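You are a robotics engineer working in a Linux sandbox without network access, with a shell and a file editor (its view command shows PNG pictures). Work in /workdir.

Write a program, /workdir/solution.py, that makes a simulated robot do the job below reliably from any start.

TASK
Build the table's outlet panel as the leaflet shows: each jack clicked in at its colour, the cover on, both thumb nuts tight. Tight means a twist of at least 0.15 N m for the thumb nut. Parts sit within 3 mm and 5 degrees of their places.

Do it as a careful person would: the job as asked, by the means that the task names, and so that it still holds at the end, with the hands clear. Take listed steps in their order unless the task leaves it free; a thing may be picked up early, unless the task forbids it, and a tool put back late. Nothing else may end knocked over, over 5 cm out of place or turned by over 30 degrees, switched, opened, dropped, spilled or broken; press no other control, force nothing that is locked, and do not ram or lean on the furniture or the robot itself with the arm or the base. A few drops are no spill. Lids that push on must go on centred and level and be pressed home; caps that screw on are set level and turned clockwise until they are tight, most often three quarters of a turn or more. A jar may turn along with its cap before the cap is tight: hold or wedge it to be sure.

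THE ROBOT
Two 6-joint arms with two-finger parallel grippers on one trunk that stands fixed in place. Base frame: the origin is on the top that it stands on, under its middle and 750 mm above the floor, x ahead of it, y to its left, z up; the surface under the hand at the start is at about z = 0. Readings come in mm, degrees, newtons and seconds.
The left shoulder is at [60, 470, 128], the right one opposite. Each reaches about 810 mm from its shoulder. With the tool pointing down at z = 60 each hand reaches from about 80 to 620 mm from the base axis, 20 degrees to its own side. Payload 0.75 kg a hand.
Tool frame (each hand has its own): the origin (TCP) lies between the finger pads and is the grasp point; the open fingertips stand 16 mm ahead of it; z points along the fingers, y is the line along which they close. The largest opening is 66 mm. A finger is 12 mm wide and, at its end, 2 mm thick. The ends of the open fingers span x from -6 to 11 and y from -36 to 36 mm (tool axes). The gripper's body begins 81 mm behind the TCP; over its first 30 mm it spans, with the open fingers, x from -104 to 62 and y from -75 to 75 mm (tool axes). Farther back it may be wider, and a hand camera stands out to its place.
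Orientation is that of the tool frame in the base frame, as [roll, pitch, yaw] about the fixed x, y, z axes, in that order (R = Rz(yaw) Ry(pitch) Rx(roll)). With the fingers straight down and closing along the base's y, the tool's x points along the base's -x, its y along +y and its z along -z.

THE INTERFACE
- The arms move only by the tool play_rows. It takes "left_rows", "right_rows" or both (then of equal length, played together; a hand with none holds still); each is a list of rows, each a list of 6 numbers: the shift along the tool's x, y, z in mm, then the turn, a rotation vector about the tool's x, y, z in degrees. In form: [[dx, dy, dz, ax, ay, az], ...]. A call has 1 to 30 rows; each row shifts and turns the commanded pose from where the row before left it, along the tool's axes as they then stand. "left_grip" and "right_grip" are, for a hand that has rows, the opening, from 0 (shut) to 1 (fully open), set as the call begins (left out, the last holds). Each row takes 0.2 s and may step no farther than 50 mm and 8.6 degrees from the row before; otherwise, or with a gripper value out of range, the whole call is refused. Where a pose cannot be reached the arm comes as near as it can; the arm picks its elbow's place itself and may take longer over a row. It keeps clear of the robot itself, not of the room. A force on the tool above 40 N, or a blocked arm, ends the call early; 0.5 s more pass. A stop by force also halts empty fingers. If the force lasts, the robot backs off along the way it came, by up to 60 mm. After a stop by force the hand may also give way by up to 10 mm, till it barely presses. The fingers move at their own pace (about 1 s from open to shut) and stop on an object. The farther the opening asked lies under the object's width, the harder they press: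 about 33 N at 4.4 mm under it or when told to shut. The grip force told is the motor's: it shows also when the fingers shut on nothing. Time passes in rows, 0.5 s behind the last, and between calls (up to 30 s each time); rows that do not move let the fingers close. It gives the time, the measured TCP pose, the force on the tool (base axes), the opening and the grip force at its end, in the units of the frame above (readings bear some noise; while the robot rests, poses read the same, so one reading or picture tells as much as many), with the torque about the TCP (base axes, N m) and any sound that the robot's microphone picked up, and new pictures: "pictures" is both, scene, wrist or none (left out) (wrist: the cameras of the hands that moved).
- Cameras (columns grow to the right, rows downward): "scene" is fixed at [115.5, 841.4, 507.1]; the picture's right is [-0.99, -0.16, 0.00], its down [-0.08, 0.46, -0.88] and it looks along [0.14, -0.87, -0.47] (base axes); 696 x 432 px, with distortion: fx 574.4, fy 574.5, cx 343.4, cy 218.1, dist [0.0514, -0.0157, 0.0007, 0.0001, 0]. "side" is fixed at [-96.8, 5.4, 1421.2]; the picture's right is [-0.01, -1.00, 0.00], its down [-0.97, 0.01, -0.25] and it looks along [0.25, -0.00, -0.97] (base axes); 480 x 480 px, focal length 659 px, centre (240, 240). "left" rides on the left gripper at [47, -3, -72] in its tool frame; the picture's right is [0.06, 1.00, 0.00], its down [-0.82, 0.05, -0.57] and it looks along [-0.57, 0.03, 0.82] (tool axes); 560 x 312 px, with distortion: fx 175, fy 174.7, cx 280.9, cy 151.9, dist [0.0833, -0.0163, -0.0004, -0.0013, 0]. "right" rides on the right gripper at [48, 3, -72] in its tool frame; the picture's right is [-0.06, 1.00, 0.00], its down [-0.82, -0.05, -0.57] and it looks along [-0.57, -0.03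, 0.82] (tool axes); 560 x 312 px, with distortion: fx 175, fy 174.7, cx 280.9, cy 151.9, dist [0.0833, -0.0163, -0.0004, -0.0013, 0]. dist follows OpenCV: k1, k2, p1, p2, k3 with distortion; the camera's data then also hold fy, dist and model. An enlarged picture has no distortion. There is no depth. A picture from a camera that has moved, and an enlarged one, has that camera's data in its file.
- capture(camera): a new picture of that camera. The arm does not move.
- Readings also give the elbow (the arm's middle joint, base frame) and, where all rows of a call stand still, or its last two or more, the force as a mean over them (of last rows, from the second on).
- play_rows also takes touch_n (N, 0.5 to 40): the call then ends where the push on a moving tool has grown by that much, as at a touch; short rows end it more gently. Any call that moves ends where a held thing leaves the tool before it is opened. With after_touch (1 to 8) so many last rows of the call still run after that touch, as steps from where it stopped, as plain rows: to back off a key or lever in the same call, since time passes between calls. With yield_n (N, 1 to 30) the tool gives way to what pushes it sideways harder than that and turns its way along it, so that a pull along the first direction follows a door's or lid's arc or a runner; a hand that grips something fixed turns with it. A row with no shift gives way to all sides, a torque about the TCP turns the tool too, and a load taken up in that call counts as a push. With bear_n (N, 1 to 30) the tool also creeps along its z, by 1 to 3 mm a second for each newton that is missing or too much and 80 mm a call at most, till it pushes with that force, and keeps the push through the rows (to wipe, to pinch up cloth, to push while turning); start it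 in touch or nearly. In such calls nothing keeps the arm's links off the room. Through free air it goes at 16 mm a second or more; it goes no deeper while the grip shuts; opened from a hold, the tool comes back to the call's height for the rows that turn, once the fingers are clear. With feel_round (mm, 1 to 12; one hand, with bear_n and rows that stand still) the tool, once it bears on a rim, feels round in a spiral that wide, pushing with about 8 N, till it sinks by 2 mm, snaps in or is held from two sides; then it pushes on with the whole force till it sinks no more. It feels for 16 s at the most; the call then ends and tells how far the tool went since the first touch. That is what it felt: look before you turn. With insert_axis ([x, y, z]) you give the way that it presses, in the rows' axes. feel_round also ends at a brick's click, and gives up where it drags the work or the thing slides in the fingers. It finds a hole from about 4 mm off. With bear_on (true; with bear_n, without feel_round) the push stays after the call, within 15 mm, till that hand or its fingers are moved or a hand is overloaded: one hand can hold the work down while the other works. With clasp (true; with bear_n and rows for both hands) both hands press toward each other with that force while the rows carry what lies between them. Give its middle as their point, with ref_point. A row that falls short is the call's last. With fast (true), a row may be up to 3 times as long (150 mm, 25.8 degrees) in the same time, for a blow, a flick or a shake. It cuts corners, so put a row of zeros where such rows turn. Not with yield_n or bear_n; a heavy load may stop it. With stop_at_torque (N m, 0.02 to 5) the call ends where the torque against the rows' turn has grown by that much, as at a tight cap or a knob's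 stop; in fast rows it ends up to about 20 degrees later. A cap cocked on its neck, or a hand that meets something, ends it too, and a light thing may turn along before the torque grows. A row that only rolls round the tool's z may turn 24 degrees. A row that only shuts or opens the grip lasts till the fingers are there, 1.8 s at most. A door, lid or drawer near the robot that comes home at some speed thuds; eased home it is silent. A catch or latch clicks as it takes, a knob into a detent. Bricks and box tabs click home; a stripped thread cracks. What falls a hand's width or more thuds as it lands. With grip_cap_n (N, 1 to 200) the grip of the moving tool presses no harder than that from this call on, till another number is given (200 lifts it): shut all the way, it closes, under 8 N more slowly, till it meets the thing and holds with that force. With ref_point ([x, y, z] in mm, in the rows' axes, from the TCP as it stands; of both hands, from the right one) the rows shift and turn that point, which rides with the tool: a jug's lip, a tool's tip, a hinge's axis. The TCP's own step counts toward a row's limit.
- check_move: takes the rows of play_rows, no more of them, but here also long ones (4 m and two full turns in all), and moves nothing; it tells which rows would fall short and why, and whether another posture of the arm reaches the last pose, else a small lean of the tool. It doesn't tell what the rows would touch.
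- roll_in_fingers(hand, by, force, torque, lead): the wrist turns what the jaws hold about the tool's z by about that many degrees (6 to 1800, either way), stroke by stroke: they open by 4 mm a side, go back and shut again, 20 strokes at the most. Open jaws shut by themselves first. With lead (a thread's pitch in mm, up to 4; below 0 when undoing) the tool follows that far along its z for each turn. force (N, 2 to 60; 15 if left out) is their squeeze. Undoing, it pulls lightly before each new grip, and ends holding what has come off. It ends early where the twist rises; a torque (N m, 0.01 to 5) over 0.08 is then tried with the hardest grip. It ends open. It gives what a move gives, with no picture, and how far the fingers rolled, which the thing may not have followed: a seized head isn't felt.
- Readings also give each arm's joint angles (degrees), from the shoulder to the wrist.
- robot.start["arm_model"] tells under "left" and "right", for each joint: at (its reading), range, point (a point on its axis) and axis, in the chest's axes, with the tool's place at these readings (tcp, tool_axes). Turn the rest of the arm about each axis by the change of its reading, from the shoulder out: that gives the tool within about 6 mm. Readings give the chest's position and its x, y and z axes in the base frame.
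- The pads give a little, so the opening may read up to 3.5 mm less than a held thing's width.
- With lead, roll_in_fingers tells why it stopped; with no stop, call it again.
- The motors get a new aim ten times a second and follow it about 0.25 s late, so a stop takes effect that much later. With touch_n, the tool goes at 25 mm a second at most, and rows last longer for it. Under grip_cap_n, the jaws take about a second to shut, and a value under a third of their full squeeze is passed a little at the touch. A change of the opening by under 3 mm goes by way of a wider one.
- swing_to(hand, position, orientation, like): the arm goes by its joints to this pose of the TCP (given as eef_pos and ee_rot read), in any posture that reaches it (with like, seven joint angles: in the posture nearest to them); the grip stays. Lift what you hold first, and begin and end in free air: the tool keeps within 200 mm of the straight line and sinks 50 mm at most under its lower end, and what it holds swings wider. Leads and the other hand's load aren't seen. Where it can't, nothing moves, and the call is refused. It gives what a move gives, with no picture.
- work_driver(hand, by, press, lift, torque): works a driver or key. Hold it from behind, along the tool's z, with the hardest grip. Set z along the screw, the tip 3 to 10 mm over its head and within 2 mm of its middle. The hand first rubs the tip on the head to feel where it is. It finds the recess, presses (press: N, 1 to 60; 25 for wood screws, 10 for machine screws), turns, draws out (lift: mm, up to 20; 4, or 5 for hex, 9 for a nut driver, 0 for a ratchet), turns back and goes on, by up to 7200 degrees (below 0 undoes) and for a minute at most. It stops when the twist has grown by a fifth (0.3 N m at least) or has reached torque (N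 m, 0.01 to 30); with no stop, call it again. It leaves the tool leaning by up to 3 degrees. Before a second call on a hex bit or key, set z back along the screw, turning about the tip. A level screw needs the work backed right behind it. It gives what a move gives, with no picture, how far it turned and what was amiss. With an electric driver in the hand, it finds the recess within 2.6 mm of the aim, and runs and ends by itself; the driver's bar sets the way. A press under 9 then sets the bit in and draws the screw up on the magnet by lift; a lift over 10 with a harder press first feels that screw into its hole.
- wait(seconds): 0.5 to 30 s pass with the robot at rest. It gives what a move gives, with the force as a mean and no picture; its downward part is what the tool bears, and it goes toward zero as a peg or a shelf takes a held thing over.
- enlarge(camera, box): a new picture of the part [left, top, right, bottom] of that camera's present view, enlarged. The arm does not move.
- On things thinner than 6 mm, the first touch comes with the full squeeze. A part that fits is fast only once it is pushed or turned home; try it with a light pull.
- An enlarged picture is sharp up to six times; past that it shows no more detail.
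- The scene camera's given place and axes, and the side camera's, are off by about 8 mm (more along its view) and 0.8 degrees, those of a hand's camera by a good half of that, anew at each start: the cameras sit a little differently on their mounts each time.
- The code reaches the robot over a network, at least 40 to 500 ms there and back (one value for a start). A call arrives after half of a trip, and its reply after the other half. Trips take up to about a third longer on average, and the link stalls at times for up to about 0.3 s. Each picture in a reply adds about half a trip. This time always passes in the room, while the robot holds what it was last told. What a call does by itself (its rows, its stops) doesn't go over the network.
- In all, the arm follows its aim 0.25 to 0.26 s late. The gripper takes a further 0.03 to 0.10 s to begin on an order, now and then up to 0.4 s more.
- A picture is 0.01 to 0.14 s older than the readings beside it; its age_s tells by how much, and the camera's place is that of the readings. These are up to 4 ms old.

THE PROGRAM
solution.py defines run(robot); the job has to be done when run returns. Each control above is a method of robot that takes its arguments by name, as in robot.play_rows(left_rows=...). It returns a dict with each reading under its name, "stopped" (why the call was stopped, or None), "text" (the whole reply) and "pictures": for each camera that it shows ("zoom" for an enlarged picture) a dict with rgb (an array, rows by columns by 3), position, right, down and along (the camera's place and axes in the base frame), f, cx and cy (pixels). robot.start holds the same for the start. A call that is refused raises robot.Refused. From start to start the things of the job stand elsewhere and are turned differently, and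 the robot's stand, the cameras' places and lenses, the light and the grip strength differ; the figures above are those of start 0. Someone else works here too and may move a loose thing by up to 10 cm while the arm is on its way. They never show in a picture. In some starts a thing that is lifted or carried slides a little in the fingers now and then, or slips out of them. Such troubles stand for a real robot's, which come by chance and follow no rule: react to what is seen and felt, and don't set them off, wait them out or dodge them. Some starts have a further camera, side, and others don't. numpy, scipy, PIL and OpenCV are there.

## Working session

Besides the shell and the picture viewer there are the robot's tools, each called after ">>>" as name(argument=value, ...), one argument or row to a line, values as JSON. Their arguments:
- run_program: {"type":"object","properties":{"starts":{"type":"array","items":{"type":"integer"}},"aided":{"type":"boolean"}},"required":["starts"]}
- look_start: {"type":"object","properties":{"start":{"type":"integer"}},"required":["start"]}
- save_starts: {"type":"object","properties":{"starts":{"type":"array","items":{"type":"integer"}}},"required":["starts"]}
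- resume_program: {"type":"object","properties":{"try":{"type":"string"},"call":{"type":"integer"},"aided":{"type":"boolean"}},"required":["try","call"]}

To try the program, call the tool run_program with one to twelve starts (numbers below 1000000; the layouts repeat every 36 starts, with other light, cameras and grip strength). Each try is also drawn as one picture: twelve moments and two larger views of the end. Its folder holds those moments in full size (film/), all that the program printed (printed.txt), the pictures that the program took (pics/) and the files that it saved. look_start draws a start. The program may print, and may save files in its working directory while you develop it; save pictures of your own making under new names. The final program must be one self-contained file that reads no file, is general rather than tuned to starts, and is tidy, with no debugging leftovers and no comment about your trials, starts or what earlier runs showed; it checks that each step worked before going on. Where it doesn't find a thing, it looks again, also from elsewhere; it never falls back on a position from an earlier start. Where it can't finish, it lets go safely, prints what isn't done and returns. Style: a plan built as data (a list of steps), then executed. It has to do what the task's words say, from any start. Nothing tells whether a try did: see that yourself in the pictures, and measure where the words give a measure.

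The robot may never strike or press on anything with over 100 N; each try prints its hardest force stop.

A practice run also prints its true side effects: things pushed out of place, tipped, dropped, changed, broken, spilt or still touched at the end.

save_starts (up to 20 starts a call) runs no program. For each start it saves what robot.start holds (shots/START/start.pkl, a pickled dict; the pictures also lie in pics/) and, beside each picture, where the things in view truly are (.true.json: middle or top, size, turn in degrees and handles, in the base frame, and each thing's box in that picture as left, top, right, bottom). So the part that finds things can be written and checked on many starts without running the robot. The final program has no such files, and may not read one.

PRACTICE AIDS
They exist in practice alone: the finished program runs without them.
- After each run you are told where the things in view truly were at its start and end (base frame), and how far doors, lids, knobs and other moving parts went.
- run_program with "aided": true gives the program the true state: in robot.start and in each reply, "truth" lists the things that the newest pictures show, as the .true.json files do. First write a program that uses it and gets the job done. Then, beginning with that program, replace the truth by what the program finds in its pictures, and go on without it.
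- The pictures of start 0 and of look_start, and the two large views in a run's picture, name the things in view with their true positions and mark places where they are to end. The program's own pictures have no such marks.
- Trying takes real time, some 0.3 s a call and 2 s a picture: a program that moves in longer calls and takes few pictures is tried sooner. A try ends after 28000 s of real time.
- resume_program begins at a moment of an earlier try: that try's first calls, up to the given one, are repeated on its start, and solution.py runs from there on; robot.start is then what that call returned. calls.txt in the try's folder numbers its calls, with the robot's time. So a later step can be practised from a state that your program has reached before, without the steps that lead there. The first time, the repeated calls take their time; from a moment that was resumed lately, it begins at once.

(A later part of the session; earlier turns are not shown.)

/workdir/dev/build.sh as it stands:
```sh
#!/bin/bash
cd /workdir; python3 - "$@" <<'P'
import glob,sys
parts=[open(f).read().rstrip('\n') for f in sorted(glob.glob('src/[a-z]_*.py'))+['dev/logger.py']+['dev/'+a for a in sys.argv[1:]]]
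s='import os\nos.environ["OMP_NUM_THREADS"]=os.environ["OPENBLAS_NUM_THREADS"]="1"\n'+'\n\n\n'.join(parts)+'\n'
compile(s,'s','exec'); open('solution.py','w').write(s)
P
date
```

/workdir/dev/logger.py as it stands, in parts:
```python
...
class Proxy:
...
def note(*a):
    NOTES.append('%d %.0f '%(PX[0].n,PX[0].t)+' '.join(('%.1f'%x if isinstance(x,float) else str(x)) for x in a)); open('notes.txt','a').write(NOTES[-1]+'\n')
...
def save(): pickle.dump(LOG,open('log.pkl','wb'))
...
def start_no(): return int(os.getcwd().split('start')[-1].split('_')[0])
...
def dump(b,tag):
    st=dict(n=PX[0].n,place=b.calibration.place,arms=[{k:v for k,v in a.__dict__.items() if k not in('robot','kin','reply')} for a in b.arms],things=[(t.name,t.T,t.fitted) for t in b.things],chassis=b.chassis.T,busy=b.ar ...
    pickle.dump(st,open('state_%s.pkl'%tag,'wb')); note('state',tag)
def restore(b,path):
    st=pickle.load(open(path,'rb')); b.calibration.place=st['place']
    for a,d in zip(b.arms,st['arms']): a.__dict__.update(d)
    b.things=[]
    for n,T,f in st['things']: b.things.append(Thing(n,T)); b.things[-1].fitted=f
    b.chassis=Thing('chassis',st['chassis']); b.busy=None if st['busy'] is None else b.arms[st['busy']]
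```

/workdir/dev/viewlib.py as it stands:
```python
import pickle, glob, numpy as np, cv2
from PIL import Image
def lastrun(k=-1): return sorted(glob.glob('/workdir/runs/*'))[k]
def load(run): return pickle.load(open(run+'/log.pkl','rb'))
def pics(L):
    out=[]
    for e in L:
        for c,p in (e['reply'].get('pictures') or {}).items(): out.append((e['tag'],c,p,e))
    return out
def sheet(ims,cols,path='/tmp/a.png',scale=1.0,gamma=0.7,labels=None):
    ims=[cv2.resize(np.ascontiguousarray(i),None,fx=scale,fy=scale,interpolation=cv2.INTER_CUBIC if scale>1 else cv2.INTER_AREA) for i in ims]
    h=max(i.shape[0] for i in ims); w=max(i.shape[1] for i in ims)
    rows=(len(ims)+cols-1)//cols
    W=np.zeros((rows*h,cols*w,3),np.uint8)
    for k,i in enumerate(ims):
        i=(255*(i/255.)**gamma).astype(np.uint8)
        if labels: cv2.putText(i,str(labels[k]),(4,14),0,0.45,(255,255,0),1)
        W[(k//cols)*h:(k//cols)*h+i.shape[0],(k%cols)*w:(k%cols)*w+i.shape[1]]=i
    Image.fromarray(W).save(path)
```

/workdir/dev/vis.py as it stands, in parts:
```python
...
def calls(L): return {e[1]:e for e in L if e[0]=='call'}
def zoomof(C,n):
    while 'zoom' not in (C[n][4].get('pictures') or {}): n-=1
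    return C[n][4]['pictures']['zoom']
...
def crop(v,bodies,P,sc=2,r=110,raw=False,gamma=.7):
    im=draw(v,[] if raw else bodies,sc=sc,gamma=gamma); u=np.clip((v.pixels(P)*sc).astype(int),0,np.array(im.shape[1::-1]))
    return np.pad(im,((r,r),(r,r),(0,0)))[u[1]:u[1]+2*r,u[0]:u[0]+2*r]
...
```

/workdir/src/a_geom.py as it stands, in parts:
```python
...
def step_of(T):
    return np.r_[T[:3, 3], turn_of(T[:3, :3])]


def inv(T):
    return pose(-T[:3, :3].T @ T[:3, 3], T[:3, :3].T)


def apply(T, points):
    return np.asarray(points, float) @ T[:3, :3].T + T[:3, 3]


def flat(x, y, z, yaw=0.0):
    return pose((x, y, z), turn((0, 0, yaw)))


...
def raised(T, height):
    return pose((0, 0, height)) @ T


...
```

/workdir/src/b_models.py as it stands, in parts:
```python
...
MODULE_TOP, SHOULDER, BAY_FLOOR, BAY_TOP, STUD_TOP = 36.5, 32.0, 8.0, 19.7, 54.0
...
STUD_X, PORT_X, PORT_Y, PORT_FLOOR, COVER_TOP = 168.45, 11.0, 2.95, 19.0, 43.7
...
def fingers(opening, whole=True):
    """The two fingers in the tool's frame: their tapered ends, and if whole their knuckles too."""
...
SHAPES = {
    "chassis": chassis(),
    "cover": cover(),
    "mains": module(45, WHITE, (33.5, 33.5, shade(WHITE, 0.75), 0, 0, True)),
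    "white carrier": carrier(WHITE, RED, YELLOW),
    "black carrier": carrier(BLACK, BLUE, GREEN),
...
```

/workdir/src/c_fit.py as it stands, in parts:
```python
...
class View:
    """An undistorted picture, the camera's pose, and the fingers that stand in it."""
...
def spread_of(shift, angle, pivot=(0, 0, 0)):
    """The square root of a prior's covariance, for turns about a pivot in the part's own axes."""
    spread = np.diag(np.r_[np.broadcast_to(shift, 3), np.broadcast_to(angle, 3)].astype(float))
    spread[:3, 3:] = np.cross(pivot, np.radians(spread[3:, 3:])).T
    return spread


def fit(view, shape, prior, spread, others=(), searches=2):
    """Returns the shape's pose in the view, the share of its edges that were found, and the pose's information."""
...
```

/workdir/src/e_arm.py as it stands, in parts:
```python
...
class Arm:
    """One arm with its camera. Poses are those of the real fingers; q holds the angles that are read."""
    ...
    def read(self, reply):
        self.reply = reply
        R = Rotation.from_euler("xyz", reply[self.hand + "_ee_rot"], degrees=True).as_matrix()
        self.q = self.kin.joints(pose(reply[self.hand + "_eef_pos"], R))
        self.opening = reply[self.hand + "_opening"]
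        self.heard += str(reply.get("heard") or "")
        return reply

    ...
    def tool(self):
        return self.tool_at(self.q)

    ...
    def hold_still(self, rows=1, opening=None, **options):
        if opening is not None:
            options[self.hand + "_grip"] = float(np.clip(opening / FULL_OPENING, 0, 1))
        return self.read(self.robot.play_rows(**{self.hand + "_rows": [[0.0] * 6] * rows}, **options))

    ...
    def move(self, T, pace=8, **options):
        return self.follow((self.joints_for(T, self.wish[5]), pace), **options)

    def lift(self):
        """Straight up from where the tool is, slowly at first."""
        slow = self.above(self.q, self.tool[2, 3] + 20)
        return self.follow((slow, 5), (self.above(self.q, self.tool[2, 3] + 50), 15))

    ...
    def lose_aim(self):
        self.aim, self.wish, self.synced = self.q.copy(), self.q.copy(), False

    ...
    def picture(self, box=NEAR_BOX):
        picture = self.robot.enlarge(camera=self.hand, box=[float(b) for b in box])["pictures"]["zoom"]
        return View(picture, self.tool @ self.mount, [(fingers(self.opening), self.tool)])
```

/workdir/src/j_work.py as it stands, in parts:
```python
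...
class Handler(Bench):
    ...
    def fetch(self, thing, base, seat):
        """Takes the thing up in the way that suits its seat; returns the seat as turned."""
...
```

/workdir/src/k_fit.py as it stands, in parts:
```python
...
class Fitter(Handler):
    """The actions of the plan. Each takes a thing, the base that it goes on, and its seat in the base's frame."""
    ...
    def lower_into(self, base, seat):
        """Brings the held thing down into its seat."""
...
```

>>> run_program(
  starts=[0,3,4,16],
)

```text
start 0: the program ran to its end; ended at 1178 s after 727 calls; force stops 0; side effects: outlet cover is still touched; picture: runs/013_start0/film.png
truly, at the start (base frame, mm): outlet chassis middle [400.0, -20.0, 27.0], turned -90.0 degrees; mains module middle [543.0, 322.0, 18.0], turned -81.0 degrees; jack carrier middle [387.0, 261.0, 23.0], turned 64.0 degrees; video module middle [452.0, 313.0, 23.0], turned -106.0 degrees; jack carrier middle [139.0, 112.0, 18.0], turned 36.0 degrees; fuse module middle [163.0, 190.0, 18.0], turned 130.0 degrees; mains module middle [515.0, 40.0, 18.0], turned -129.0 degrees; blank module middle [218.0, 239.0, 18.0], turned -10.0 degrees; charger module middle [222.0, 321.0, 18.0], turned 55.0 degrees; barrier middle [300.0, 230.0, 21.0], turned -90.0 degrees; end block middle [245.0, -172.0, 16.0], turned 2.0 degrees; end block middle [470.0, -350.0, 21.0], turned -68.0 degrees; outlet cover middle [303.0, -12.0, 12.0], turned -90.0 degrees; data jack middle [300.0, -351.0, 18.0], turned -90.0 degrees; data jack middle [272.0, -262.0, 18.0], turned -147.0 degrees; data jack middle [217.0, -386.0, 13.0], turned 95.0 degrees
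truly, at the end (base frame, mm): outlet chassis middle [400.0, -20.0, 27.0], turned -90.0 degrees; mains module middle [400.0, 104.0, 26.0], turned 90.0 degrees; jack carrier middle [401.0, -71.0, 26.0], turned -90.0 degrees; video module middle [401.0, -36.0, 26.0], turned -90.0 degrees; jack carrier middle [400.0, -119.0, 26.0], turned -90.0 degrees; fuse module middle [401.0, 20.0, 26.0], turned -90.0 degrees; mains module middle [401.0, 57.0, 26.0], turned -90.0 degrees; blank module middle [73.0, -10.0, 18.0], turned 0.0 degrees; charger module middle [400.0, -4.0, 26.0], turned 91.0 degrees; barrier middle [400.0, -20.0, 24.0], turned -90.0 degrees; end block middle [400.0, -188.0, 24.0], turned -89.0 degrees; end block middle [400.0, 148.0, 24.0], turned 90.0 degrees; outlet cover middle [400.0, -22.0, 55.0], turned -90.0 degrees; data jack middle [404.0, -60.0, 40.0], turned 91.0 degrees; data jack middle [404.0, -82.0, 40.0], turned -90.0 degrees; data jack middle [403.0, -108.0, 40.0], turned 90.0 degrees
missing {}
6 ing.name} is not where it was expected")
<run_path>.Trouble: the blank is not where it was expected

15 r_into
    raise Trouble(f"the {name} does not go in")
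<run_path>.Trouble: the cover does not go in

t 1177.9 1168 223

start 3: the program ran to its end; ended at 771 s after 394 calls; force stops 0; side effects: none; picture: runs/013_start3/film.png
truly, at the start (base frame, mm): outlet chassis middle [400.0, -70.0, 27.0], turned -90.0 degrees; mains module middle [518.0, 381.0, 18.0], turned 171.0 degrees; jack carrier middle [495.0, 41.0, 18.0], turned 103.0 degrees; video module middle [437.0, 161.0, 23.0], turned 85.0 degrees; jack carrier middle [454.0, 248.0, 23.0], turned 83.0 degrees; fuse module middle [172.0, 110.0, 18.0], turned 104.0 degrees; mains module middle [553.0, 239.0, 18.0], turned -173.0 degrees; blank module middle [272.0, 303.0, 23.0], turned 5.0 degrees; charger module middle [288.0, 229.0, 23.0], turned -93.0 degrees; barrier middle [300.0, 180.0, 21.0], turned -90.0 degrees; end block middle [498.0, -100.0, 16.0], turned -131.0 degrees; end block middle [502.0, -230.0, 16.0], turned 166.0 degrees; outlet cover middle [304.0, -73.0, 12.0], turned -89.0 degrees; data jack middle [104.0, -288.0, 13.0], turned 55.0 degrees; data jack middle [358.0, -319.0, 18.0], turned -84.0 degrees; data jack middle [215.0, -395.0, 13.0], turned -64.0 degrees
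truly, at the end (base frame, mm): outlet chassis middle [400.0, -70.0, 27.0], turned -90.0 degrees; mains module middle [518.0, 381.0, 18.0], turned 171.0 degrees; jack carrier middle [400.0, -121.0, 26.0], turned -90.0 degrees; video module middle [437.0, 161.0, 23.0], turned 85.0 degrees; jack carrier middle [400.0, -169.0, 26.0], turned -90.0 degrees; fuse module middle [172.0, 110.0, 18.0], turned 104.0 degrees; mains module middle [553.0, 239.0, 18.0], turned -173.0 degrees; blank module middle [272.0, 303.0, 23.0], turned 5.0 degrees; charger module middle [288.0, 229.0, 23.0], turned -93.0 degrees; barrier middle [300.0, 180.0, 21.0], turned -90.0 degrees; end block middle [498.0, -100.0, 16.0], turned -131.0 degrees; end block middle [502.0, -230.0, 16.0], turned 166.0 degrees; outlet cover middle [304.0, -73.0, 12.0], turned -89.0 degrees; data jack middle [403.0, -110.0, 40.0], turned -90.0 degrees; data jack middle [403.0, -132.0, 40.0], turned -90.0 degrees; data jack middle [403.0, -158.0, 40.0], turned 90.0 degrees
missing {}
t 770.6 747 165

start 4: the program ran to its end; ended at 1034 s after 342 calls; force stops 0; side effects: none; picture: runs/013_start4/film.png
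truly, at the start (base frame, mm): outlet chassis middle [346.0, -70.0, 27.0], turned -90.0 degrees; mains module middle [506.0, 157.0, 18.0], turned -87.0 degrees; jack carrier middle [391.0, 182.0, 23.0], turned 51.0 degrees; video module middle [468.0, 36.0, 18.0], turned 123.0 degrees; jack carrier middle [419.0, 329.0, 23.0], turned -174.0 degrees; fuse module middle [313.0, 289.0, 23.0], turned -94.0 degrees; mains module middle [92.0, 201.0, 18.0], turned -128.0 degrees; blank module middle [259.0, 218.0, 23.0], turned -79.0 degrees; charger module middle [166.0, 194.0, 18.0], turned 26.0 degrees; barrier middle [250.0, 180.0, 21.0], turned -90.0 degrees; end block middle [504.0, -459.0, 16.0], turned 107.0 degrees; end block middle [402.0, -522.0, 16.0], turned -86.0 degrees; outlet cover middle [186.0, -70.0, 12.0], turned -111.0 degrees; data jack middle [221.0, -428.0, 18.0], turned -165.0 degrees; data jack middle [160.0, -345.0, 13.0], turned -75.0 degrees; data jack middle [271.0, -548.0, 13.0], turned 118.0 degrees
truly, at the end (base frame, mm): outlet chassis middle [344.0, -72.0, 27.0], turned -91.0 degrees; mains module middle [506.0, 157.0, 18.0], turned -87.0 degrees; jack carrier middle [391.0, 182.0, 23.0], turned 51.0 degrees; video module middle [468.0, 36.0, 18.0], turned 123.0 degrees; jack carrier middle [419.0, 329.0, 23.0], turned -174.0 degrees; fuse module middle [313.0, 289.0, 23.0], turned -94.0 degrees; mains module middle [92.0, 201.0, 18.0], turned -128.0 degrees; blank module middle [259.0, 218.0, 23.0], turned -79.0 degrees; charger module middle [166.0, 194.0, 18.0], turned 26.0 degrees; barrier middle [250.0, 180.0, 21.0], turned -90.0 degrees; end block middle [343.0, -240.0, 24.0], turned -90.0 degrees; end block middle [346.0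, 96.0, 24.0], turned -91.0 degrees; outlet cover middle [345.0, -72.0, 31.0], turned 89.0 degrees; data jack middle [221.0, -428.0, 18.0], turned -165.0 degrees; data jack middle [160.0, -345.0, 13.0], turned -75.0 degrees; data jack middle [271.0, -548.0, 13.0], turned 118.0 degrees
missing {}
17 aise Trouble(f"the {thing.name} is not in its seat")
<run_path>.Trouble: the nut is not in its seat

t 1033.4 922 131

start 16: the program ran to its end; ended at 724 s after 376 calls; force stops 0; side effects: none; picture: runs/013_start16/film.png
truly, at the start (base frame, mm): outlet chassis middle [397.0, -25.0, 27.0], turned -90.0 degrees; mains module middle [181.0, 243.0, 18.0], turned 147.0 degrees; jack carrier middle [421.0, 240.0, 23.0], turned -150.0 degrees; video module middle [521.0, -11.0, 18.0], turned 178.0 degrees; jack carrier middle [408.0, 376.0, 23.0], turned 6.0 degrees; fuse module middle [542.0, 287.0, 18.0], turned 90.0 degrees; mains module middle [486.0, 116.0, 18.0], turned -98.0 degrees; blank module middle [159.0, 336.0, 18.0], turned 155.0 degrees; charger module middle [290.0, 385.0, 23.0], turned 111.0 degrees; barrier middle [300.0, 230.0, 21.0], turned -90.0 degrees; end block middle [231.0, -462.0, 16.0], turned -46.0 degrees; end block middle [482.0, -133.0, 16.0], turned -173.0 degrees; outlet cover middle [227.0, -21.0, 12.0], turned 84.0 degrees; data jack middle [243.0, -346.0, 13.0], turned -104.0 degrees; data jack middle [358.0, -319.0, 18.0], turned -84.0 degrees; data jack middle [157.0, -314.0, 13.0], turned -70.0 degrees
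truly, at the end (base frame, mm): outlet chassis middle [403.0, -41.0, 27.0], turned -88.0 degrees; mains module middle [181.0, 243.0, 18.0], turned 147.0 degrees; jack carrier middle [421.0, 240.0, 23.0], turned -150.0 degrees; video module middle [521.0, -11.0, 18.0], turned 178.0 degrees; jack carrier middle [408.0, 376.0, 23.0], turned 6.0 degrees; fuse module middle [542.0, 287.0, 18.0], turned 90.0 degrees; mains module middle [486.0, 116.0, 18.0], turned -98.0 degrees; blank module middle [159.0, 336.0, 18.0], turned 155.0 degrees; charger module middle [290.0, 385.0, 23.0], turned 111.0 degrees; barrier middle [300.0, 230.0, 21.0], turned -90.0 degrees; end block middle [396.0, 127.0, 24.0], turned -88.0 degrees; end block middle [409.0, -209.0, 24.0], turned 91.0 degrees; outlet cover middle [402.0, -41.0, 31.0], turned -88.0 degrees; data jack middle [243.0, -346.0, 13.0], turned -104.0 degrees; data jack middle [358.0, -319.0, 18.0], turned -84.0 degrees; data jack middle [157.0, -314.0, 13.0], turned -70.0 degrees
missing {'green jack': (1, True)}
16 aise Trouble("the chassis is not where it was")
<run_path>.Trouble: the chassis is not where it was

17 thing.name} is not where it was expected")
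<run_path>.Trouble: the nut is not where it was expected

t 724.3 771 170
```

```bash
cd /workdir && sed -n '/ROUTE nut/,$p' runs/013_start4/notes.txt | grep -v "reloc\|chassis\|  hold\|  miss\|over " | cut -c1-330 | head -40; echo; sed -n '/ROUTE nut/,$p' runs/013_start16/notes.txt | grep -v "reloc\|  hold\|  miss\|over " | cut -c1-330 | head -30
```

```text
240 486 ROUTE nut right 0 24.4 5 True [ 354.1 -239. ]
251 506 shut 23.4 24.4 [ 0.3  0.4 -0.5  0.1 -0.  -0.1] [-0.  -0.2  1.4  0.1 -0.1  0. ]
257 522   wide 0.69 0.89 [ 2.2  1.4  2.7  2.5 -4.5 -0. ]
268 544 down nut [3.1, 1.6, 12.7] None
269 545 nut down -5 [ 1.3  1.  -0.5  0.6 -0.1 -0.3] [4.9, 1.9, 13.2]
271 554 roll [  -3.6   -2.1   -8.   -13.5   -9.2 -179.2] time_s: 554.3 left_eef_pos: [334.5, 475.6, 187.6] left_ee_rot: [177.9, -0.9, 178.1] left_force: [0.4, 0.4, -0.5] left_mean force: [0.06, -0.11, -0.14] left_ft_torque: [0.0, 0.01, -0.01] left_opening: 66.0 left_grasp_force: 0.0 left_joint angles: [0.4, -14.8, 0.0, 113.6, -2
273 601 roll [ -2.   -1.1  -3.3  13.6   9.1 174.1] time_s: 600.8 left_eef_pos: [334.5, 475.6, 187.6] left_ee_rot: [177.9, -0.9, 178.1] left_force: [0.7, 0.3, 0.3] left_mean force: [-0.05, 0.05, 0.07] left_ft_torque: [0.0, 0.0, 0.03] left_opening: 66.0 left_grasp_force: 0.1 left_joint angles: [0.4, -14.8, 0.0, 113.6, -2.1, 82.0, 
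275 669 roll [-2.8  2.2 -6.   6.1  5.  87.5] time_s: 669.0 left_eef_pos: [334.5, 475.6, 187.6] left_ee_rot: [177.9, -0.9, 178.1] left_force: [0.1, 0.4, -0.1] left_mean force: [-0.16, -0.18, -0.05] left_ft_torque: [-0.04, -0.03, 0.0] left_opening: 66.0 left_grasp_force: 0.1 left_joint angles: [0.4, -14.8, 0.0, 113.6, -2.1, 82.0, 
277 734 roll [-2.6  2.7 -6.4  4.5  3.9 69.3] time_s: 733.5 left_eef_pos: [334.5, 475.6, 187.6] left_ee_rot: [177.9, -0.9, 178.1] left_force: [0.5, 0.6, -0.4] left_mean force: [-0.01, -0.07, -0.24] left_ft_torque: [0.01, 0.0, 0.0] left_opening: 66.0 left_grasp_force: 0.1 left_joint angles: [0.4, -14.8, 0.0, 113.6, -2.1, 82.0, -1.
279 801 roll [-1.2  1.9 -6.5  3.4  3.1 57.3] time_s: 801.2 left_eef_pos: [334.5, 475.6, 187.6] left_ee_rot: [177.9, -0.9, 178.1] left_force: [-0.3, 0.2, 0.3] left_mean force: [0.09, 0.11, 0.19] left_ft_torque: [0.02, 0.02, -0.02] left_opening: 66.0 left_grasp_force: 0.0 left_joint angles: [0.4, -14.8, 0.0, 113.6, -2.1, 82.0, -1.
281 862 reply roll_in_fingers the grip shut on nothing []
281 862 roll [-18.8  10.5  -5.8   7.4   4.8  97.5] time_s: 862.5 left_eef_pos: [334.5, 475.6, 187.6] left_ee_rot: [177.9, -0.9, 178.1] left_force: [-0.4, -0.6, 0.3] left_mean force: [-0.06, 0.11, 0.28] left_ft_torque: [0.0, 0.03, 0.04] left_opening: 66.0 left_grasp_force: 0.0 left_joint angles: [0.4, -14.8, 0.0, 113.6, -2.1, 82.
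284 866 SEATED nut [ 1.3 -0.1  1.4  0.   0.1 -0. ]
284 866 state 16
284 866 ROUTE nut right 0 24.4 5 False [150.   0.]
295 895 shut 23.7 24.4 [ 0.2  1.   0.6 -0.   0.2 -0.1] [ 0.2 -0.2  1.6  0.1  0.1  0.2]
300 905   wide 0.83 0.90 [-0.5  0.2  1.3 -0.6 -1.  -0. ]
301 909 set [-1.6  0.5  1.5  0.2  0.   0.3]
304 915 ROUTE nut left 0 24.4 8 True [354.   97.9]
318 944 shut 23.5 24.4 [-0.1  0.1 -0.  -0.1 -0.1 -0.1] [-0.2  0.1  0.7  0.1 -0.  -0. ]
325 954   wide 0.91 0.83 [ 0.2  0.1 -0.3 -0.9  1.5 -0. ]
332 969 down nut [1.0, -1.2, 3.8] None
333 970 nut down -5 [ 0.5  0.5 -3.4  0.   0.  -0.1] [4.7, -4.6, 11.5]
334 971 nut down -8 [ 0.6  0.5 -3.5 -0.1 -0.2  0. ] [4.3, -5.3, 13.6]
335 973 nut down -11 [ 1.   0.5 -4.1 -0.1 -0.4  0.1] [1.4, -2.3, 14.5]
337 982 roll [  -3.7   -0.5  -13.1    0.7    0.3 -179.9] time_s: 981.8 left_eef_pos: [345.6, 100.2, 57.7] left_ee_rot: [-177.7, 0.1, -2.7] left_force: [3.6, -4.3, 4.4] left_mean force: [3.7, -5.12, 4.96] left_ft_torque: [0.1, 0.15, 0.07] left_opening: 38.0 left_grasp_force: 0.2 left_joint angles: [52.9, 28.0, 0.0, 83.0, -1.5, 70
339 1030 reply roll_in_fingers the force on the tool changed by as much as was asked; the commanded pose is now the measured one []
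339 1030 roll [  -1.3   -4.    15.     0.8    1.2 -112.2] time_s: 1030.1 left_eef_pos: [346.9, 95.0, 85.9] left_ee_rot: [-179.0, -3.0, 65.2] left_force: [-0.8, 1.4, -1.9] left_ft_torque: [-0.3, -0.17, -0.01] left_opening: 65.9 left_grasp_force: 0.1 left_joint angles: [53.5, 27.6, 0.0, 78.1, -2.2, 76.7, -60.8] left_elbow: [174.5,
342 1033 SEATED nut [ 1.4 -1.7  3.  -0.   0.  -0. ]
342 1033 FAIL e "solution.py", line 1489, in screw_on
    self.check_seat(arm.picture(), thing, base, seat)
    ~~~~~~~~~~~~~~~^^^^^^^^^^^^^^^^^^^^^^^^^^^^^^^^^^
  File "solution.py", line 1422, in check_seat
    raise Trouble(f"the {thing.name} is not in its seat")
<run_path>.Trouble: the nut is not in its seat


330 504 ROUTE nut right 0 24.4 5 True [ 402.5 -194.2]
345 527 shut 23.5 24.4 [-0.3 -0.7  0.1 -0.2  0.1  0.1] [ 0.1  0.2  0.9 -0.2 -0.1 -0.1]
352 536   wide 0.88 0.90 [ 0.1 -0.3 -0.5  0.5  0.3 -0. ]
352 536   chassis 0.81 [-0.3  0.  -0.2  0.1  0.1 -0. ]
354 539   chassis 0.88 [ 0.2  0.2  0.2  0.2  0.1 -0. ]
356 542   chassis 0.86 [-0.1  0.  -0.1  0.   0.  -0.1]
358 545   chassis 0.91 [ 0.2 -0.1  0.3  0.1  0.1  0.1]
360 548   chassis 0.88 [-0.3  0.1  0.5  0.1  0.1 -0. ]
361 549 down nut [1.8, 0.9, 4.4] None
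362 550 nut down -5 [-0.1 -0.7 -2.3 -0.1 -0.  -0.1] [1.9, 2.2, 11.9]
363 551 nut down -8 [-0.1 -0.7 -2.4 -0.1 -0.  -0.1] [0.5, 0.8, 14.8]
365 609 roll [ 1.1  2.8 -4.9 -0.7  0.6  1.7] time_s: 608.6 left_eef_pos: [331.6, 467.9, 188.4] left_ee_rot: [-176.6, -1.6, -179.8] left_force: [0.0, -0.1, -0.7] left_mean force: [0.13, 0.08, 0.22] left_ft_torque: [0.0, -0.03, 0.02] left_opening: 65.9 left_grasp_force: 0.0 left_joint angles: [-2.0, -14.8, 0.0, 113.5, 3.3, 83.0, -
367 635 roll [ 0.2  0.7 -6.6 -1.2  0.4  2.9] time_s: 635.1 left_eef_pos: [331.6, 467.9, 188.4] left_ee_rot: [-176.6, -1.6, -179.8] left_force: [0.7, 0.0, -0.4] left_mean force: [0.16, 0.1, 0.16] left_ft_torque: [0.01, -0.01, -0.02] left_opening: 65.9 left_grasp_force: 0.0 left_joint angles: [-2.0, -14.8, 0.0, 113.5, 3.3, 83.0, -
369 703 reply roll_in_fingers the grip shut on nothing []
369 703 roll [  9.   -0.4 -11.2  -1.5   0.2 -49.8] time_s: 703.4 left_eef_pos: [331.6, 467.9, 188.4] left_ee_rot: [-176.6, -1.6, -179.8] left_force: [-0.1, 0.2, 0.5] left_mean force: [0.16, -0.24, -0.06] left_ft_torque: [-0.03, 0.02, 0.0] left_opening: 65.9 left_grasp_force: 0.1 left_joint angles: [-2.0, -14.8, 0.0, 113.5, 3.3, 
372 705   chassis 0.36 [ 0.7  2.  -1.2  0.1 -0.1 -0.1]
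372 705 FAIL   ~~~~~~~~~~~~~~~^^^^^^^^^^^^^^^^^^^^^^^^^^^^^^^^^^
  File "solution.py", line 1416, in check_seat
    self.sight(view, base)
    ~~~~~~~~~~^^^^^^^^^^^^
  File "solution.py", line 1368, in sight
    raise Trouble("the chassis is not where it was")
<run_path>.Trouble: the chassis is not where it was

372 705 ROUTE nut right 0 24.4 23 False [170.   0.]
376 724 FAIL py", line 1246, in pick
    self.expect(arm.picture(WIDE_BOX), thing, *rough)
    ~~~~~~~~~~~^^^^^^^^^^^^^^^^^^^^^^^^^^^^^^^^^^^^^^
  File "solution.py", line 1197, in expect
    raise Trouble(f"the {thing.name} is not where it was expected")
```

```bash
cd /workdir/dev && cat > t37.py <<'E'
from vis import *
import re
ims=[];labs=[]
for run,ns in (('013_start4',[270,271,272,273,274,275,276,277,282,336,337,338,339,340]),('013_start16',[364,365,366,367,368,369,370])):
    L=load('/workdir/runs/'+run); C=calls(L)
    for n in ns:
        e=C[n]
        if e[2]=='roll_in_fingers':
            t=e[4]['text']; h=e[3]['hand']
            print(run[-2:],n,e[3]['by'],'|',' / '.join(l for l in t.split('\n') if not re.match(r'(left|right)_|chest|time_s',l))[:600],'|',e[4][h+'_opening'],e[4][h+'_force'],e[4][h+'_ft_torque'],e[4][h+'_joint angles'][-1],[k for k in e[4] if not re.match(r'(left|right)_|chest|time_s',k)])
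        elif e[2]=='enlarge': ims.append(zoomof(C,n)['rgb']); labs.append('%s %d'%(run[-2:],n))
sheet(ims,4,scale=.62,labels=labs)
E
python3 t37.py
```

```text
t4 271 180 | fingers rolled: 180.0 / strokes: 2 | 37.8 [-0.6, -1.1, 2.4] [-0.12, 0.14, 0.04] 34.7 ['stopped', 'text', 'fingers rolled', 'strokes', 'pictures']
t4 273 180 | fingers rolled: 180.0 / strokes: 4 | 66.0 [0.8, 1.4, 1.8] [-0.11, -0.03, 0.05] 39.4 ['stopped', 'text', 'fingers rolled', 'strokes', 'pictures']
t4 275 720 | fingers rolled: 720.0 / strokes: 7 | 57.5 [-1.4, -2.3, 1.2] [-0.13, 0.27, 0.0] 127.1 ['stopped', 'text', 'fingers rolled', 'strokes', 'pictures']
t4 277 720 | fingers rolled: 560.0 / strokes: 6 | 57.8 [-3.1, -2.2, -0.5] [-0.11, 0.03, -0.01] 145.6 ['stopped', 'text', 'fingers rolled', 'strokes', 'pictures']
t4 337 180 | fingers rolled: 180.0 / strokes: 2 | 38.0 [3.6, -4.3, 4.4] [0.1, 0.15, 0.07] -129.3 ['stopped', 'text', 'fingers rolled', 'strokes', 'pictures']
t4 339 180 | stopped: the force on the tool changed by as much as was asked; the commanded pose is now the measured one / fingers rolled: 0.0 / strokes: 1 | 65.9 [-0.8, 1.4, -1.9] [-0.3, -0.17, -0.01] -60.8 ['stopped', 'text', 'fingers rolled', 'strokes', 'pictures']
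16 365 180 | fingers rolled: 180.0 / strokes: 3 | 66.3 [1.4, 1.5, 2.3] [-0.18, 0.34, 0.0] 124.9 ['stopped', 'text', 'fingers rolled', 'strokes', 'pictures']
16 367 180 | fingers rolled: 180.0 / strokes: 3 | 37.5 [-5.8, -5.4, -1.4] [0.24, -0.17, -0.05] 124.0 ['stopped', 'text', 'fingers rolled', 'strokes', 'pictures']
16 369 720 | fingers rolled: 96.0 / strokes: 2 / stopped: the grip shut on nothing | 41.1 [-0.7, -3.2, 2.4] [0.17, -0.33, -0.1] 175.2 ['stopped', 'text', 'fingers rolled', 'strokes', 'pictures']
```

View /tmp/a.png

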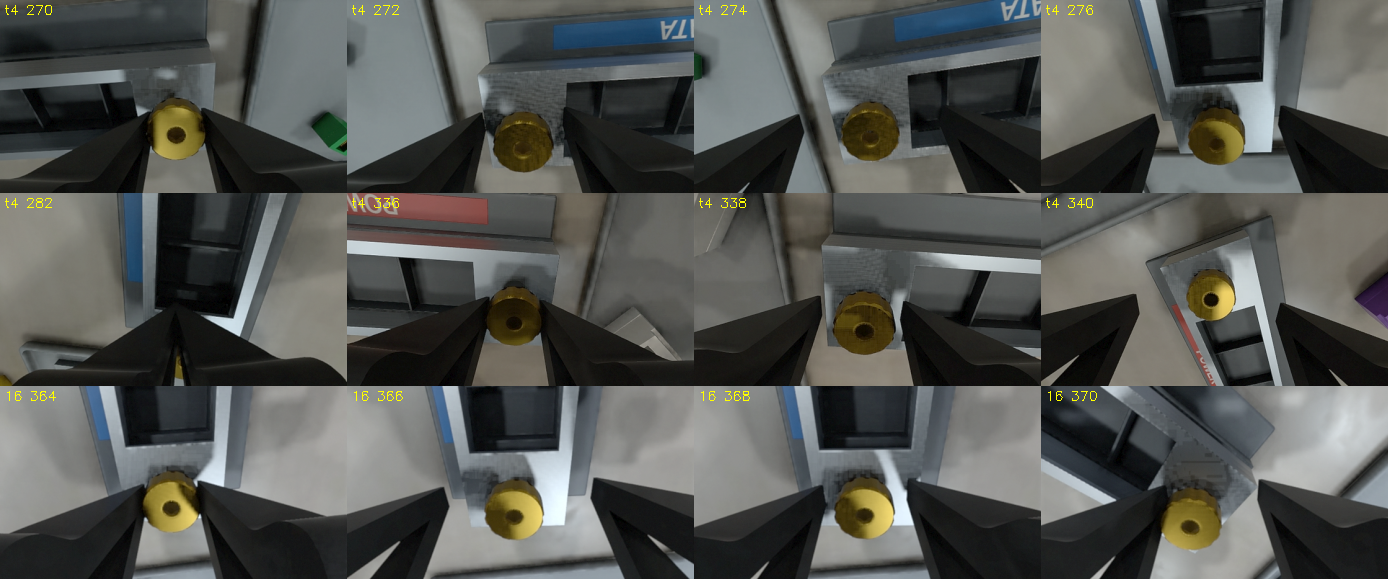

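```bash
cd /workdir && cat > dev/e10.py <<'E'
def run(robot):
    robot=Proxy(robot); s=start_no()
    r0=robot.start
    st=pickle.load(open(f'/workdir/shots/{s}/start.pkl','rb')); robot.start={**st,**{k:v for k,v in r0.items() if k!='pictures'}}
    b=Fitter(robot); restore(b,f'/workdir/runs/013_start{s}/state_15.pkl'); b.views=[]
    for a in b.arms: a.read(r0)
    arm=b.busy
    def tr(tag):
        r=b.robot.capture(camera=arm.hand)
        note(tag,[(t['name'],t['centre'],t['yaw'],t.get('tilt'),t.get('foot_top_z')) for t in r['truth']['things'] if 'nut' in t['name'] or 'chassis' in t['name']] if isinstance(r['truth'],dict) else [(t['name'],t['centre'],t['yaw'],t.get('tilt'),t.get('foot_top_z')) for t in r['truth'] if 'nut' in t['name'] or 'chassis' in t['name']])
        return r
    try:
        t=[t for t in b.things if t.name=='nut'][0]; base=b.chassis
        start=b.fetch(t,base,flat(STUD_X,0,STUD_TOP)); arm=b.busy
        b.lower_into(base,start); r=tr('on'); note(str(r['truth'])[:900])
        z=lambda: step_of(inv(base.T@start)@arm.tool@inv(b.hold))[:3]
        arm.move(raised(base.T@start@b.hold,-6),3); note('down',z(),arm.reply[arm.hand+'_force']); tr('down'); dump(b,'on')
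        def roll(to,**k):
            d=to-arm.q[5]; n=int(abs(d)/15)+1
            r=arm.read(b.robot.play_rows(**{arm.hand+'_rows':[[0,0,0,0,0,d/n]]*n},**k))
            note('roll',round(d),arm.q[5],z(),r[arm.hand+'_force'],r[arm.hand+'_ft_torque'],r['stopped']); return r
        for k in range(4):
            for to in (-50,50,150):
                if to>arm.q[5]+10:
                    r=roll(to,stop_at_torque=0.3); tr('t')
                    if r['stopped']: break
            if r['stopped']: break
            arm.hold_still(2,opening=34); roll(-150); arm.hold_still(1,opening=0); arm.hold_still(2); note('regrip',arm.opening,z()); tr('g')
        arm.hold_still(2,opening=34); arm.lose_aim(); arm.lift(); tr('end'); arm.picture()
    except Exception: print(traceback.format_exc()[-600:])
    save()
E
dev/build.sh e10.py; grep "state 15" runs/013_start{4,16}/notes.txt
```

```text
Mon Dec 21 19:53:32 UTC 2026
runs/013_start4/notes.txt:240 486 state 15
runs/013_start16/notes.txt:330 504 state 15
```

>>> resume_program(
  try="runs/013_start4",
  call=240,
  aided=true,
)

```text
start 4: the program ran to its end; ended at 611 s after 73 calls; force stops 0; side effects: none; picture: runs/014_start4/film.png
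truly, at the start (base frame, mm): outlet chassis middle [346.0, -70.0, 27.0], turned -90.0 degrees; mains module middle [506.0, 157.0, 18.0], turned -87.0 degrees; jack carrier middle [391.0, 182.0, 23.0], turned 51.0 degrees; video module middle [468.0, 36.0, 18.0], turned 123.0 degrees; jack carrier middle [419.0, 329.0, 23.0], turned -174.0 degrees; fuse module middle [313.0, 289.0, 23.0], turned -94.0 degrees; mains module middle [92.0, 201.0, 18.0], turned -128.0 degrees; blank module middle [259.0, 218.0, 23.0], turned -79.0 degrees; charger module middle [166.0, 194.0, 18.0], turned 26.0 degrees; barrier middle [250.0, 180.0, 21.0], turned -90.0 degrees; end block middle [504.0, -459.0, 16.0], turned 107.0 degrees; end block middle [402.0, -522.0, 16.0], turned -86.0 degrees; outlet cover middle [186.0, -70.0, 12.0], turned -111.0 degrees; data jack middle [221.0, -428.0, 18.0], turned -165.0 degrees; data jack middle [160.0, -345.0, 13.0], turned -75.0 degrees; data jack middle [271.0, -548.0, 13.0], turned 118.0 degrees
truly, at the end (base frame, mm): outlet chassis middle [322.0, -75.0, 27.0], turned -98.0 degrees; mains module middle [506.0, 157.0, 18.0], turned -87.0 degrees; jack carrier middle [391.0, 182.0, 23.0], turned 51.0 degrees; video module middle [468.0, 36.0, 18.0], turned 123.0 degrees; jack carrier middle [419.0, 329.0, 23.0], turned -174.0 degrees; fuse module middle [313.0, 289.0, 23.0], turned -94.0 degrees; mains module middle [92.0, 201.0, 18.0], turned -128.0 degrees; blank module middle [259.0, 218.0, 23.0], turned -79.0 degrees; charger module middle [166.0, 194.0, 18.0], turned 26.0 degrees; barrier middle [250.0, 180.0, 21.0], turned -90.0 degrees; end block middle [298.0, -241.0, 32.0], turned -99.0 degrees; end block middle [346.0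, 91.0, 32.0], turned -99.0 degrees; outlet cover middle [321.0, -76.0, 40.0], turned 81.0 degrees; data jack middle [221.0, -428.0, 18.0], turned -165.0 degrees; data jack middle [160.0, -345.0, 13.0], turned -75.0 degrees; data jack middle [271.0, -548.0, 13.0], turned 118.0 degrees
```

```bash
cd /workdir && sed -n '/down nut/,$p' runs/014_start4/notes.txt | cut -c1-420 | head -50
```

```text
22 519 down nut [3.2, 2.9, 12.2] None
22 519   miss [-0.1  1.6  0.5  0.4  0.1  0.3]
23 519 on [('outlet chassis', [346.0, -70.0, 27.0], -90.0, 0, [0.0, 54.0])]
23 519 [{'name': 'outlet chassis', 'centre': [346.0, -70.0, 27.0], 'size': [374.0, 92.0, 54.0], 'yaw': -90.0, 'tilt': 0, 'foot_top_z': [0.0, 54.0]}, {'name': 'mains module', 'centre': [506.0, 157.0, 18.0], 'size': [45.0, 42.0, 36.0], 'yaw': -87.0, 'tilt': 0, 'foot_top_z': [0.0, 37.0]}, {'name': 'jack carrier', 'centre': [391.0, 182.0, 23.0], 'size': [45.0, 42.0, 36.0], 'yaw': 51.0, 'tilt': 0, 'foot_top_z': [5.0, 42.0
24 522 down [ 0.9  2.1 -0.3] [-1.5, -1.9, 18.7]
25 522 down [('outlet chassis', [346.0, -70.0, 27.0], -90.0, 0, [0.0, 54.0])]
25 522 state on
26 525 roll 96 -50.8 [-3.2  5.8  0.3] [3.2, 4.4, 13.5] [-0.04, -0.27, 0.1] None
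27 525 t [('outlet chassis', [346.0, -70.0, 27.0], -90.0, 0, [0.0, 54.0])]
28 528 roll 101 49.9 [-0.   3.6 -0.1] [1.1, -0.9, 11.1] [0.23, -0.26, 0.02] None
29 528 t [('outlet chassis', [346.0, -70.0, 27.0], -90.0, 0, [0.0, 54.0])]
30 532 roll 100 150.0 [-8.3  9.1  0.6] [0.8, 4.8, 12.0] [0.17, -0.23, 0.02] None
31 532 t [('outlet chassis', [346.0, -70.0, 27.0], -90.0, 0, [0.0, 54.0])]
33 539 roll -300 -148.3 [10.8  0.8 -5.4] [10.2, 1.2, 5.0] [-0.14, 0.18, -0.16] None
35 542 regrip 0.0 [ 2.2  5.  -5.5]
36 542 g [('outlet chassis', [334.0, -72.0, 27.0], -94.0, 0, [0.0, 54.0])]
37 545 roll 99 -51.0 [ 4.3 -2.3 -7. ] [2.2, -0.6, 1.0] [-0.01, -0.12, 0.12] None
38 545 t [('outlet chassis', [334.0, -72.0, 27.0], -94.0, 0, [0.0, 54.0])]
39 548 roll 101 50.5 [ 8.9 -4.7 -7.4] [6.1, -1.9, 2.6] [0.22, -0.22, -0.08] None
40 548 t [('outlet chassis', [333.0, -72.0, 27.0], -94.0, 0, [0.0, 54.0])]
41 552 roll 100 149.8 [ 2.8 -1.1 -8. ] [5.5, 1.6, 2.3] [-0.08, 0.17, 0.05] None
42 552 t [('outlet chassis', [333.0, -72.0, 27.0], -94.0, 0, [0.0, 54.0])]
44 560 roll -300 -149.2 [-0.5  0.1 -9. ] [4.1, 2.5, 3.0] [-0.16, 0.14, 0.02] None
46 563 regrip 0.0 [-0.8 -0.5 -9.4]
47 563 g [('outlet chassis', [323.0, -74.0, 27.0], -98.0, 0, [0.0, 54.0])]
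48 566 roll 99 -50.5 [-1.3 -3.6 -9.7] [-6.5, -4.1, -0.2] [0.21, -0.22, -0.06] None
49 566 t [('outlet chassis', [323.0, -74.0, 27.0], -98.0, 0, [0.0, 54.0])]
50 569 roll 100 49.7 [-4.1 -2.9 -9.5] [-4.7, -2.6, 0.0] [-0.01, -0.18, 0.03] None
51 569 t [('outlet chassis', [323.0, -74.0, 27.0], -98.0, 0, [0.0, 54.0])]
52 572 roll 100 150.3 [-3.1 -0.7 -9.9] [3.4, 2.0, 2.2] [-0.14, 0.3, 0.01] None
53 572 t [('outlet chassis', [323.0, -74.0, 27.0], -98.0, 0, [0.0, 54.0])]
55 580 roll -301 -149.8 [-0.3 -0.5 -9.6] [1.1, 0.3, 1.1] [0.09, 0.0, -0.07] None
57 583 regrip 0.1 [-0.6 -0.8 -9.8]
58 583 g [('outlet chassis', [322.0, -75.0, 27.0], -98.0, 0, [0.0, 54.0])]
59 586 roll 100 -50.6 [ -1.3  -3.4 -10. ] [-1.8, -1.6, -0.3] [0.16, -0.26, -0.03] None
60 586 t [('outlet chassis', [322.0, -75.0, 27.0], -98.0, 0, [0.0, 54.0])]
61 589 roll 101 50.1 [-4.3 -3.  -9.9] [0.4, -0.3, -0.9] [0.1, -0.31, 0.03] None
62 589 t [('outlet chassis', [322.0, -75.0, 27.0], -98.0, 0, [0.0, 54.0])]
63 592 roll 100 150.2 [ -3.6  -0.5 -10.3] [-0.7, 0.0, 0.8] [-0.01, -0.04, 0.01] None
64 592 t [('outlet chassis', [322.0, -75.0, 27.0], -98.0, 0, [0.0, 54.0])]
66 600 roll -300 -149.5 [ -0.4  -1.1 -10.1] [4.1, 1.9, 2.0] [-0.18, 0.12, 0.04] None
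68 603 regrip 0.1 [ -1.1  -1.  -10.3]
69 603 g [('outlet chassis', [322.0, -75.0, 27.0], -98.0, 0, [0.0, 54.0])]
72 609 end [('outlet chassis', [322.0, -75.0, 27.0], -98.0, 0, [0.0, 54.0])]
```

View /workdir/runs/014_start4/film.png

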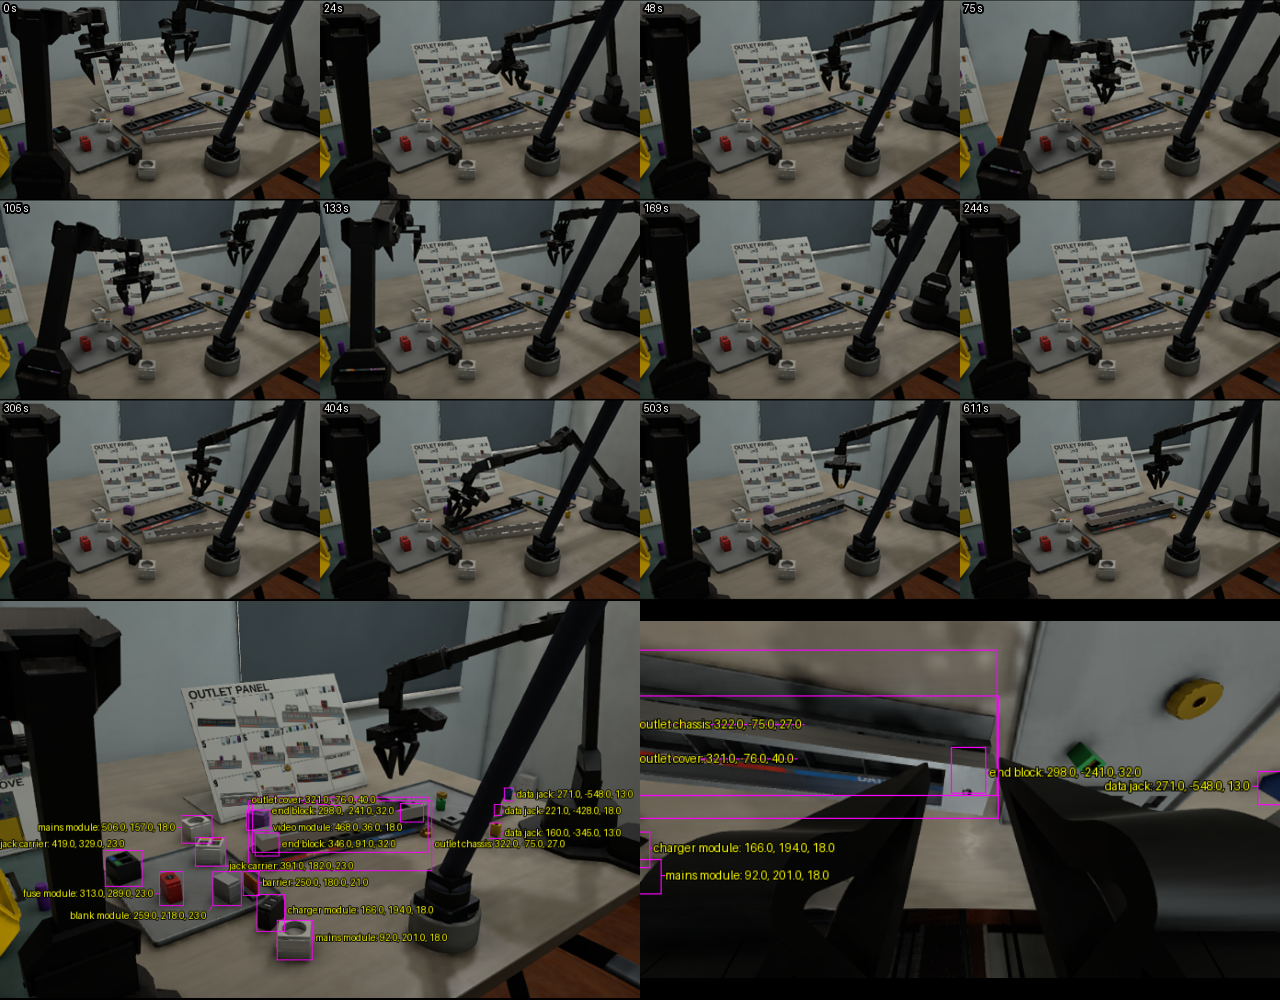

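```bash
cd /workdir/dev && cat > t38.py <<'E'
from vis import *
ims=[];labs=[]
for run,ns in (('013_start4',[270,272,274,276,278,280,284,336,338,340,342]),('013_start16',[364,366,368,370])):
    L=load('/workdir/runs/'+run); C=calls(L); st=pickle.load(open(f'/workdir/runs/{run}/state_15.pkl','rb')); s0=pickle.load(open('/workdir/shots/%s/start.pkl'%run.split('start')[1],'rb'))
    class R: start=s0
    for n in ns:
        p=zoomof(C,n); h=C[n][3]['camera']; a=Arm(R,h); a.__dict__.update(st['arms'][h=='right']); m=n
        while C[m][2]=='enlarge': m-=1
        a.heard=''; a.read(C[m][4]); v=View(p,a.tool@a.mount,[(fingers(a.opening),a.tool)])
        x=STUD_X*(1 if h=='right' else -1); ch=st['chassis']
        cov,f,_=fit(v,SHAPES['cover'],ch@flat(0,0,BAY_TOP),spread_of((4,4,.3),(.2,.2,1),(x,0,0)),searches=3)
        best=max((fit(v,SHAPES['nut'],cov@flat(x,0,24+z),spread_of((.3,.3,3),.5)) for z in(0,4,8)),key=lambda r:r[1])
        print(run[-2:],n,'%.2f %.2f'%(f,best[1]),step_of(inv(cov@flat(x,0,24))@best[0])[:3])
        ims.append(crop(v,[],apply(best[0],(0,0,8)),3,130,raw=True,gamma=.55)); labs.append('%s %d'%(run[-2:],n))
sheet(ims,5,gamma=1,labels=labs)
E
python3 t38.py
```

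```text
t4 270 0.70 0.61 [0.03 0.04 3.75]
t4 272 0.83 0.88 [ 0.11  0.09 10.26]
t4 274 0.78 0.87 [-0.38  0.01  6.77]
t4 276 0.73 0.73 [-0.17 -0.54  5.4 ]
t4 278 0.80 0.78 [-0.38 -0.65  4.25]
t4 280 0.72 0.75 [-0.48 -0.65  2.91]
t4 284 0.64 0.70 [-0.03 -0.15  2.38]
t4 336 0.71 0.89 [-0.07 -0.02  8.37]
t4 338 0.80 0.91 [ 0.22  0.13 10.92]
t4 340 0.62 0.70 [-0.12 -0.75  9.7 ]
t4 342 0.89 0.83 [-0.13 -0.55  9.24]
16 364 0.64 0.76 [-0.01 -0.38  9.69]
16 366 0.70 0.81 [ 0.19 -0.2   8.69]
16 368 0.70 0.67 [ 0.18 -0.09  8.42]
16 370 0.61 0.72 [0.75 0.36 6.64]
```

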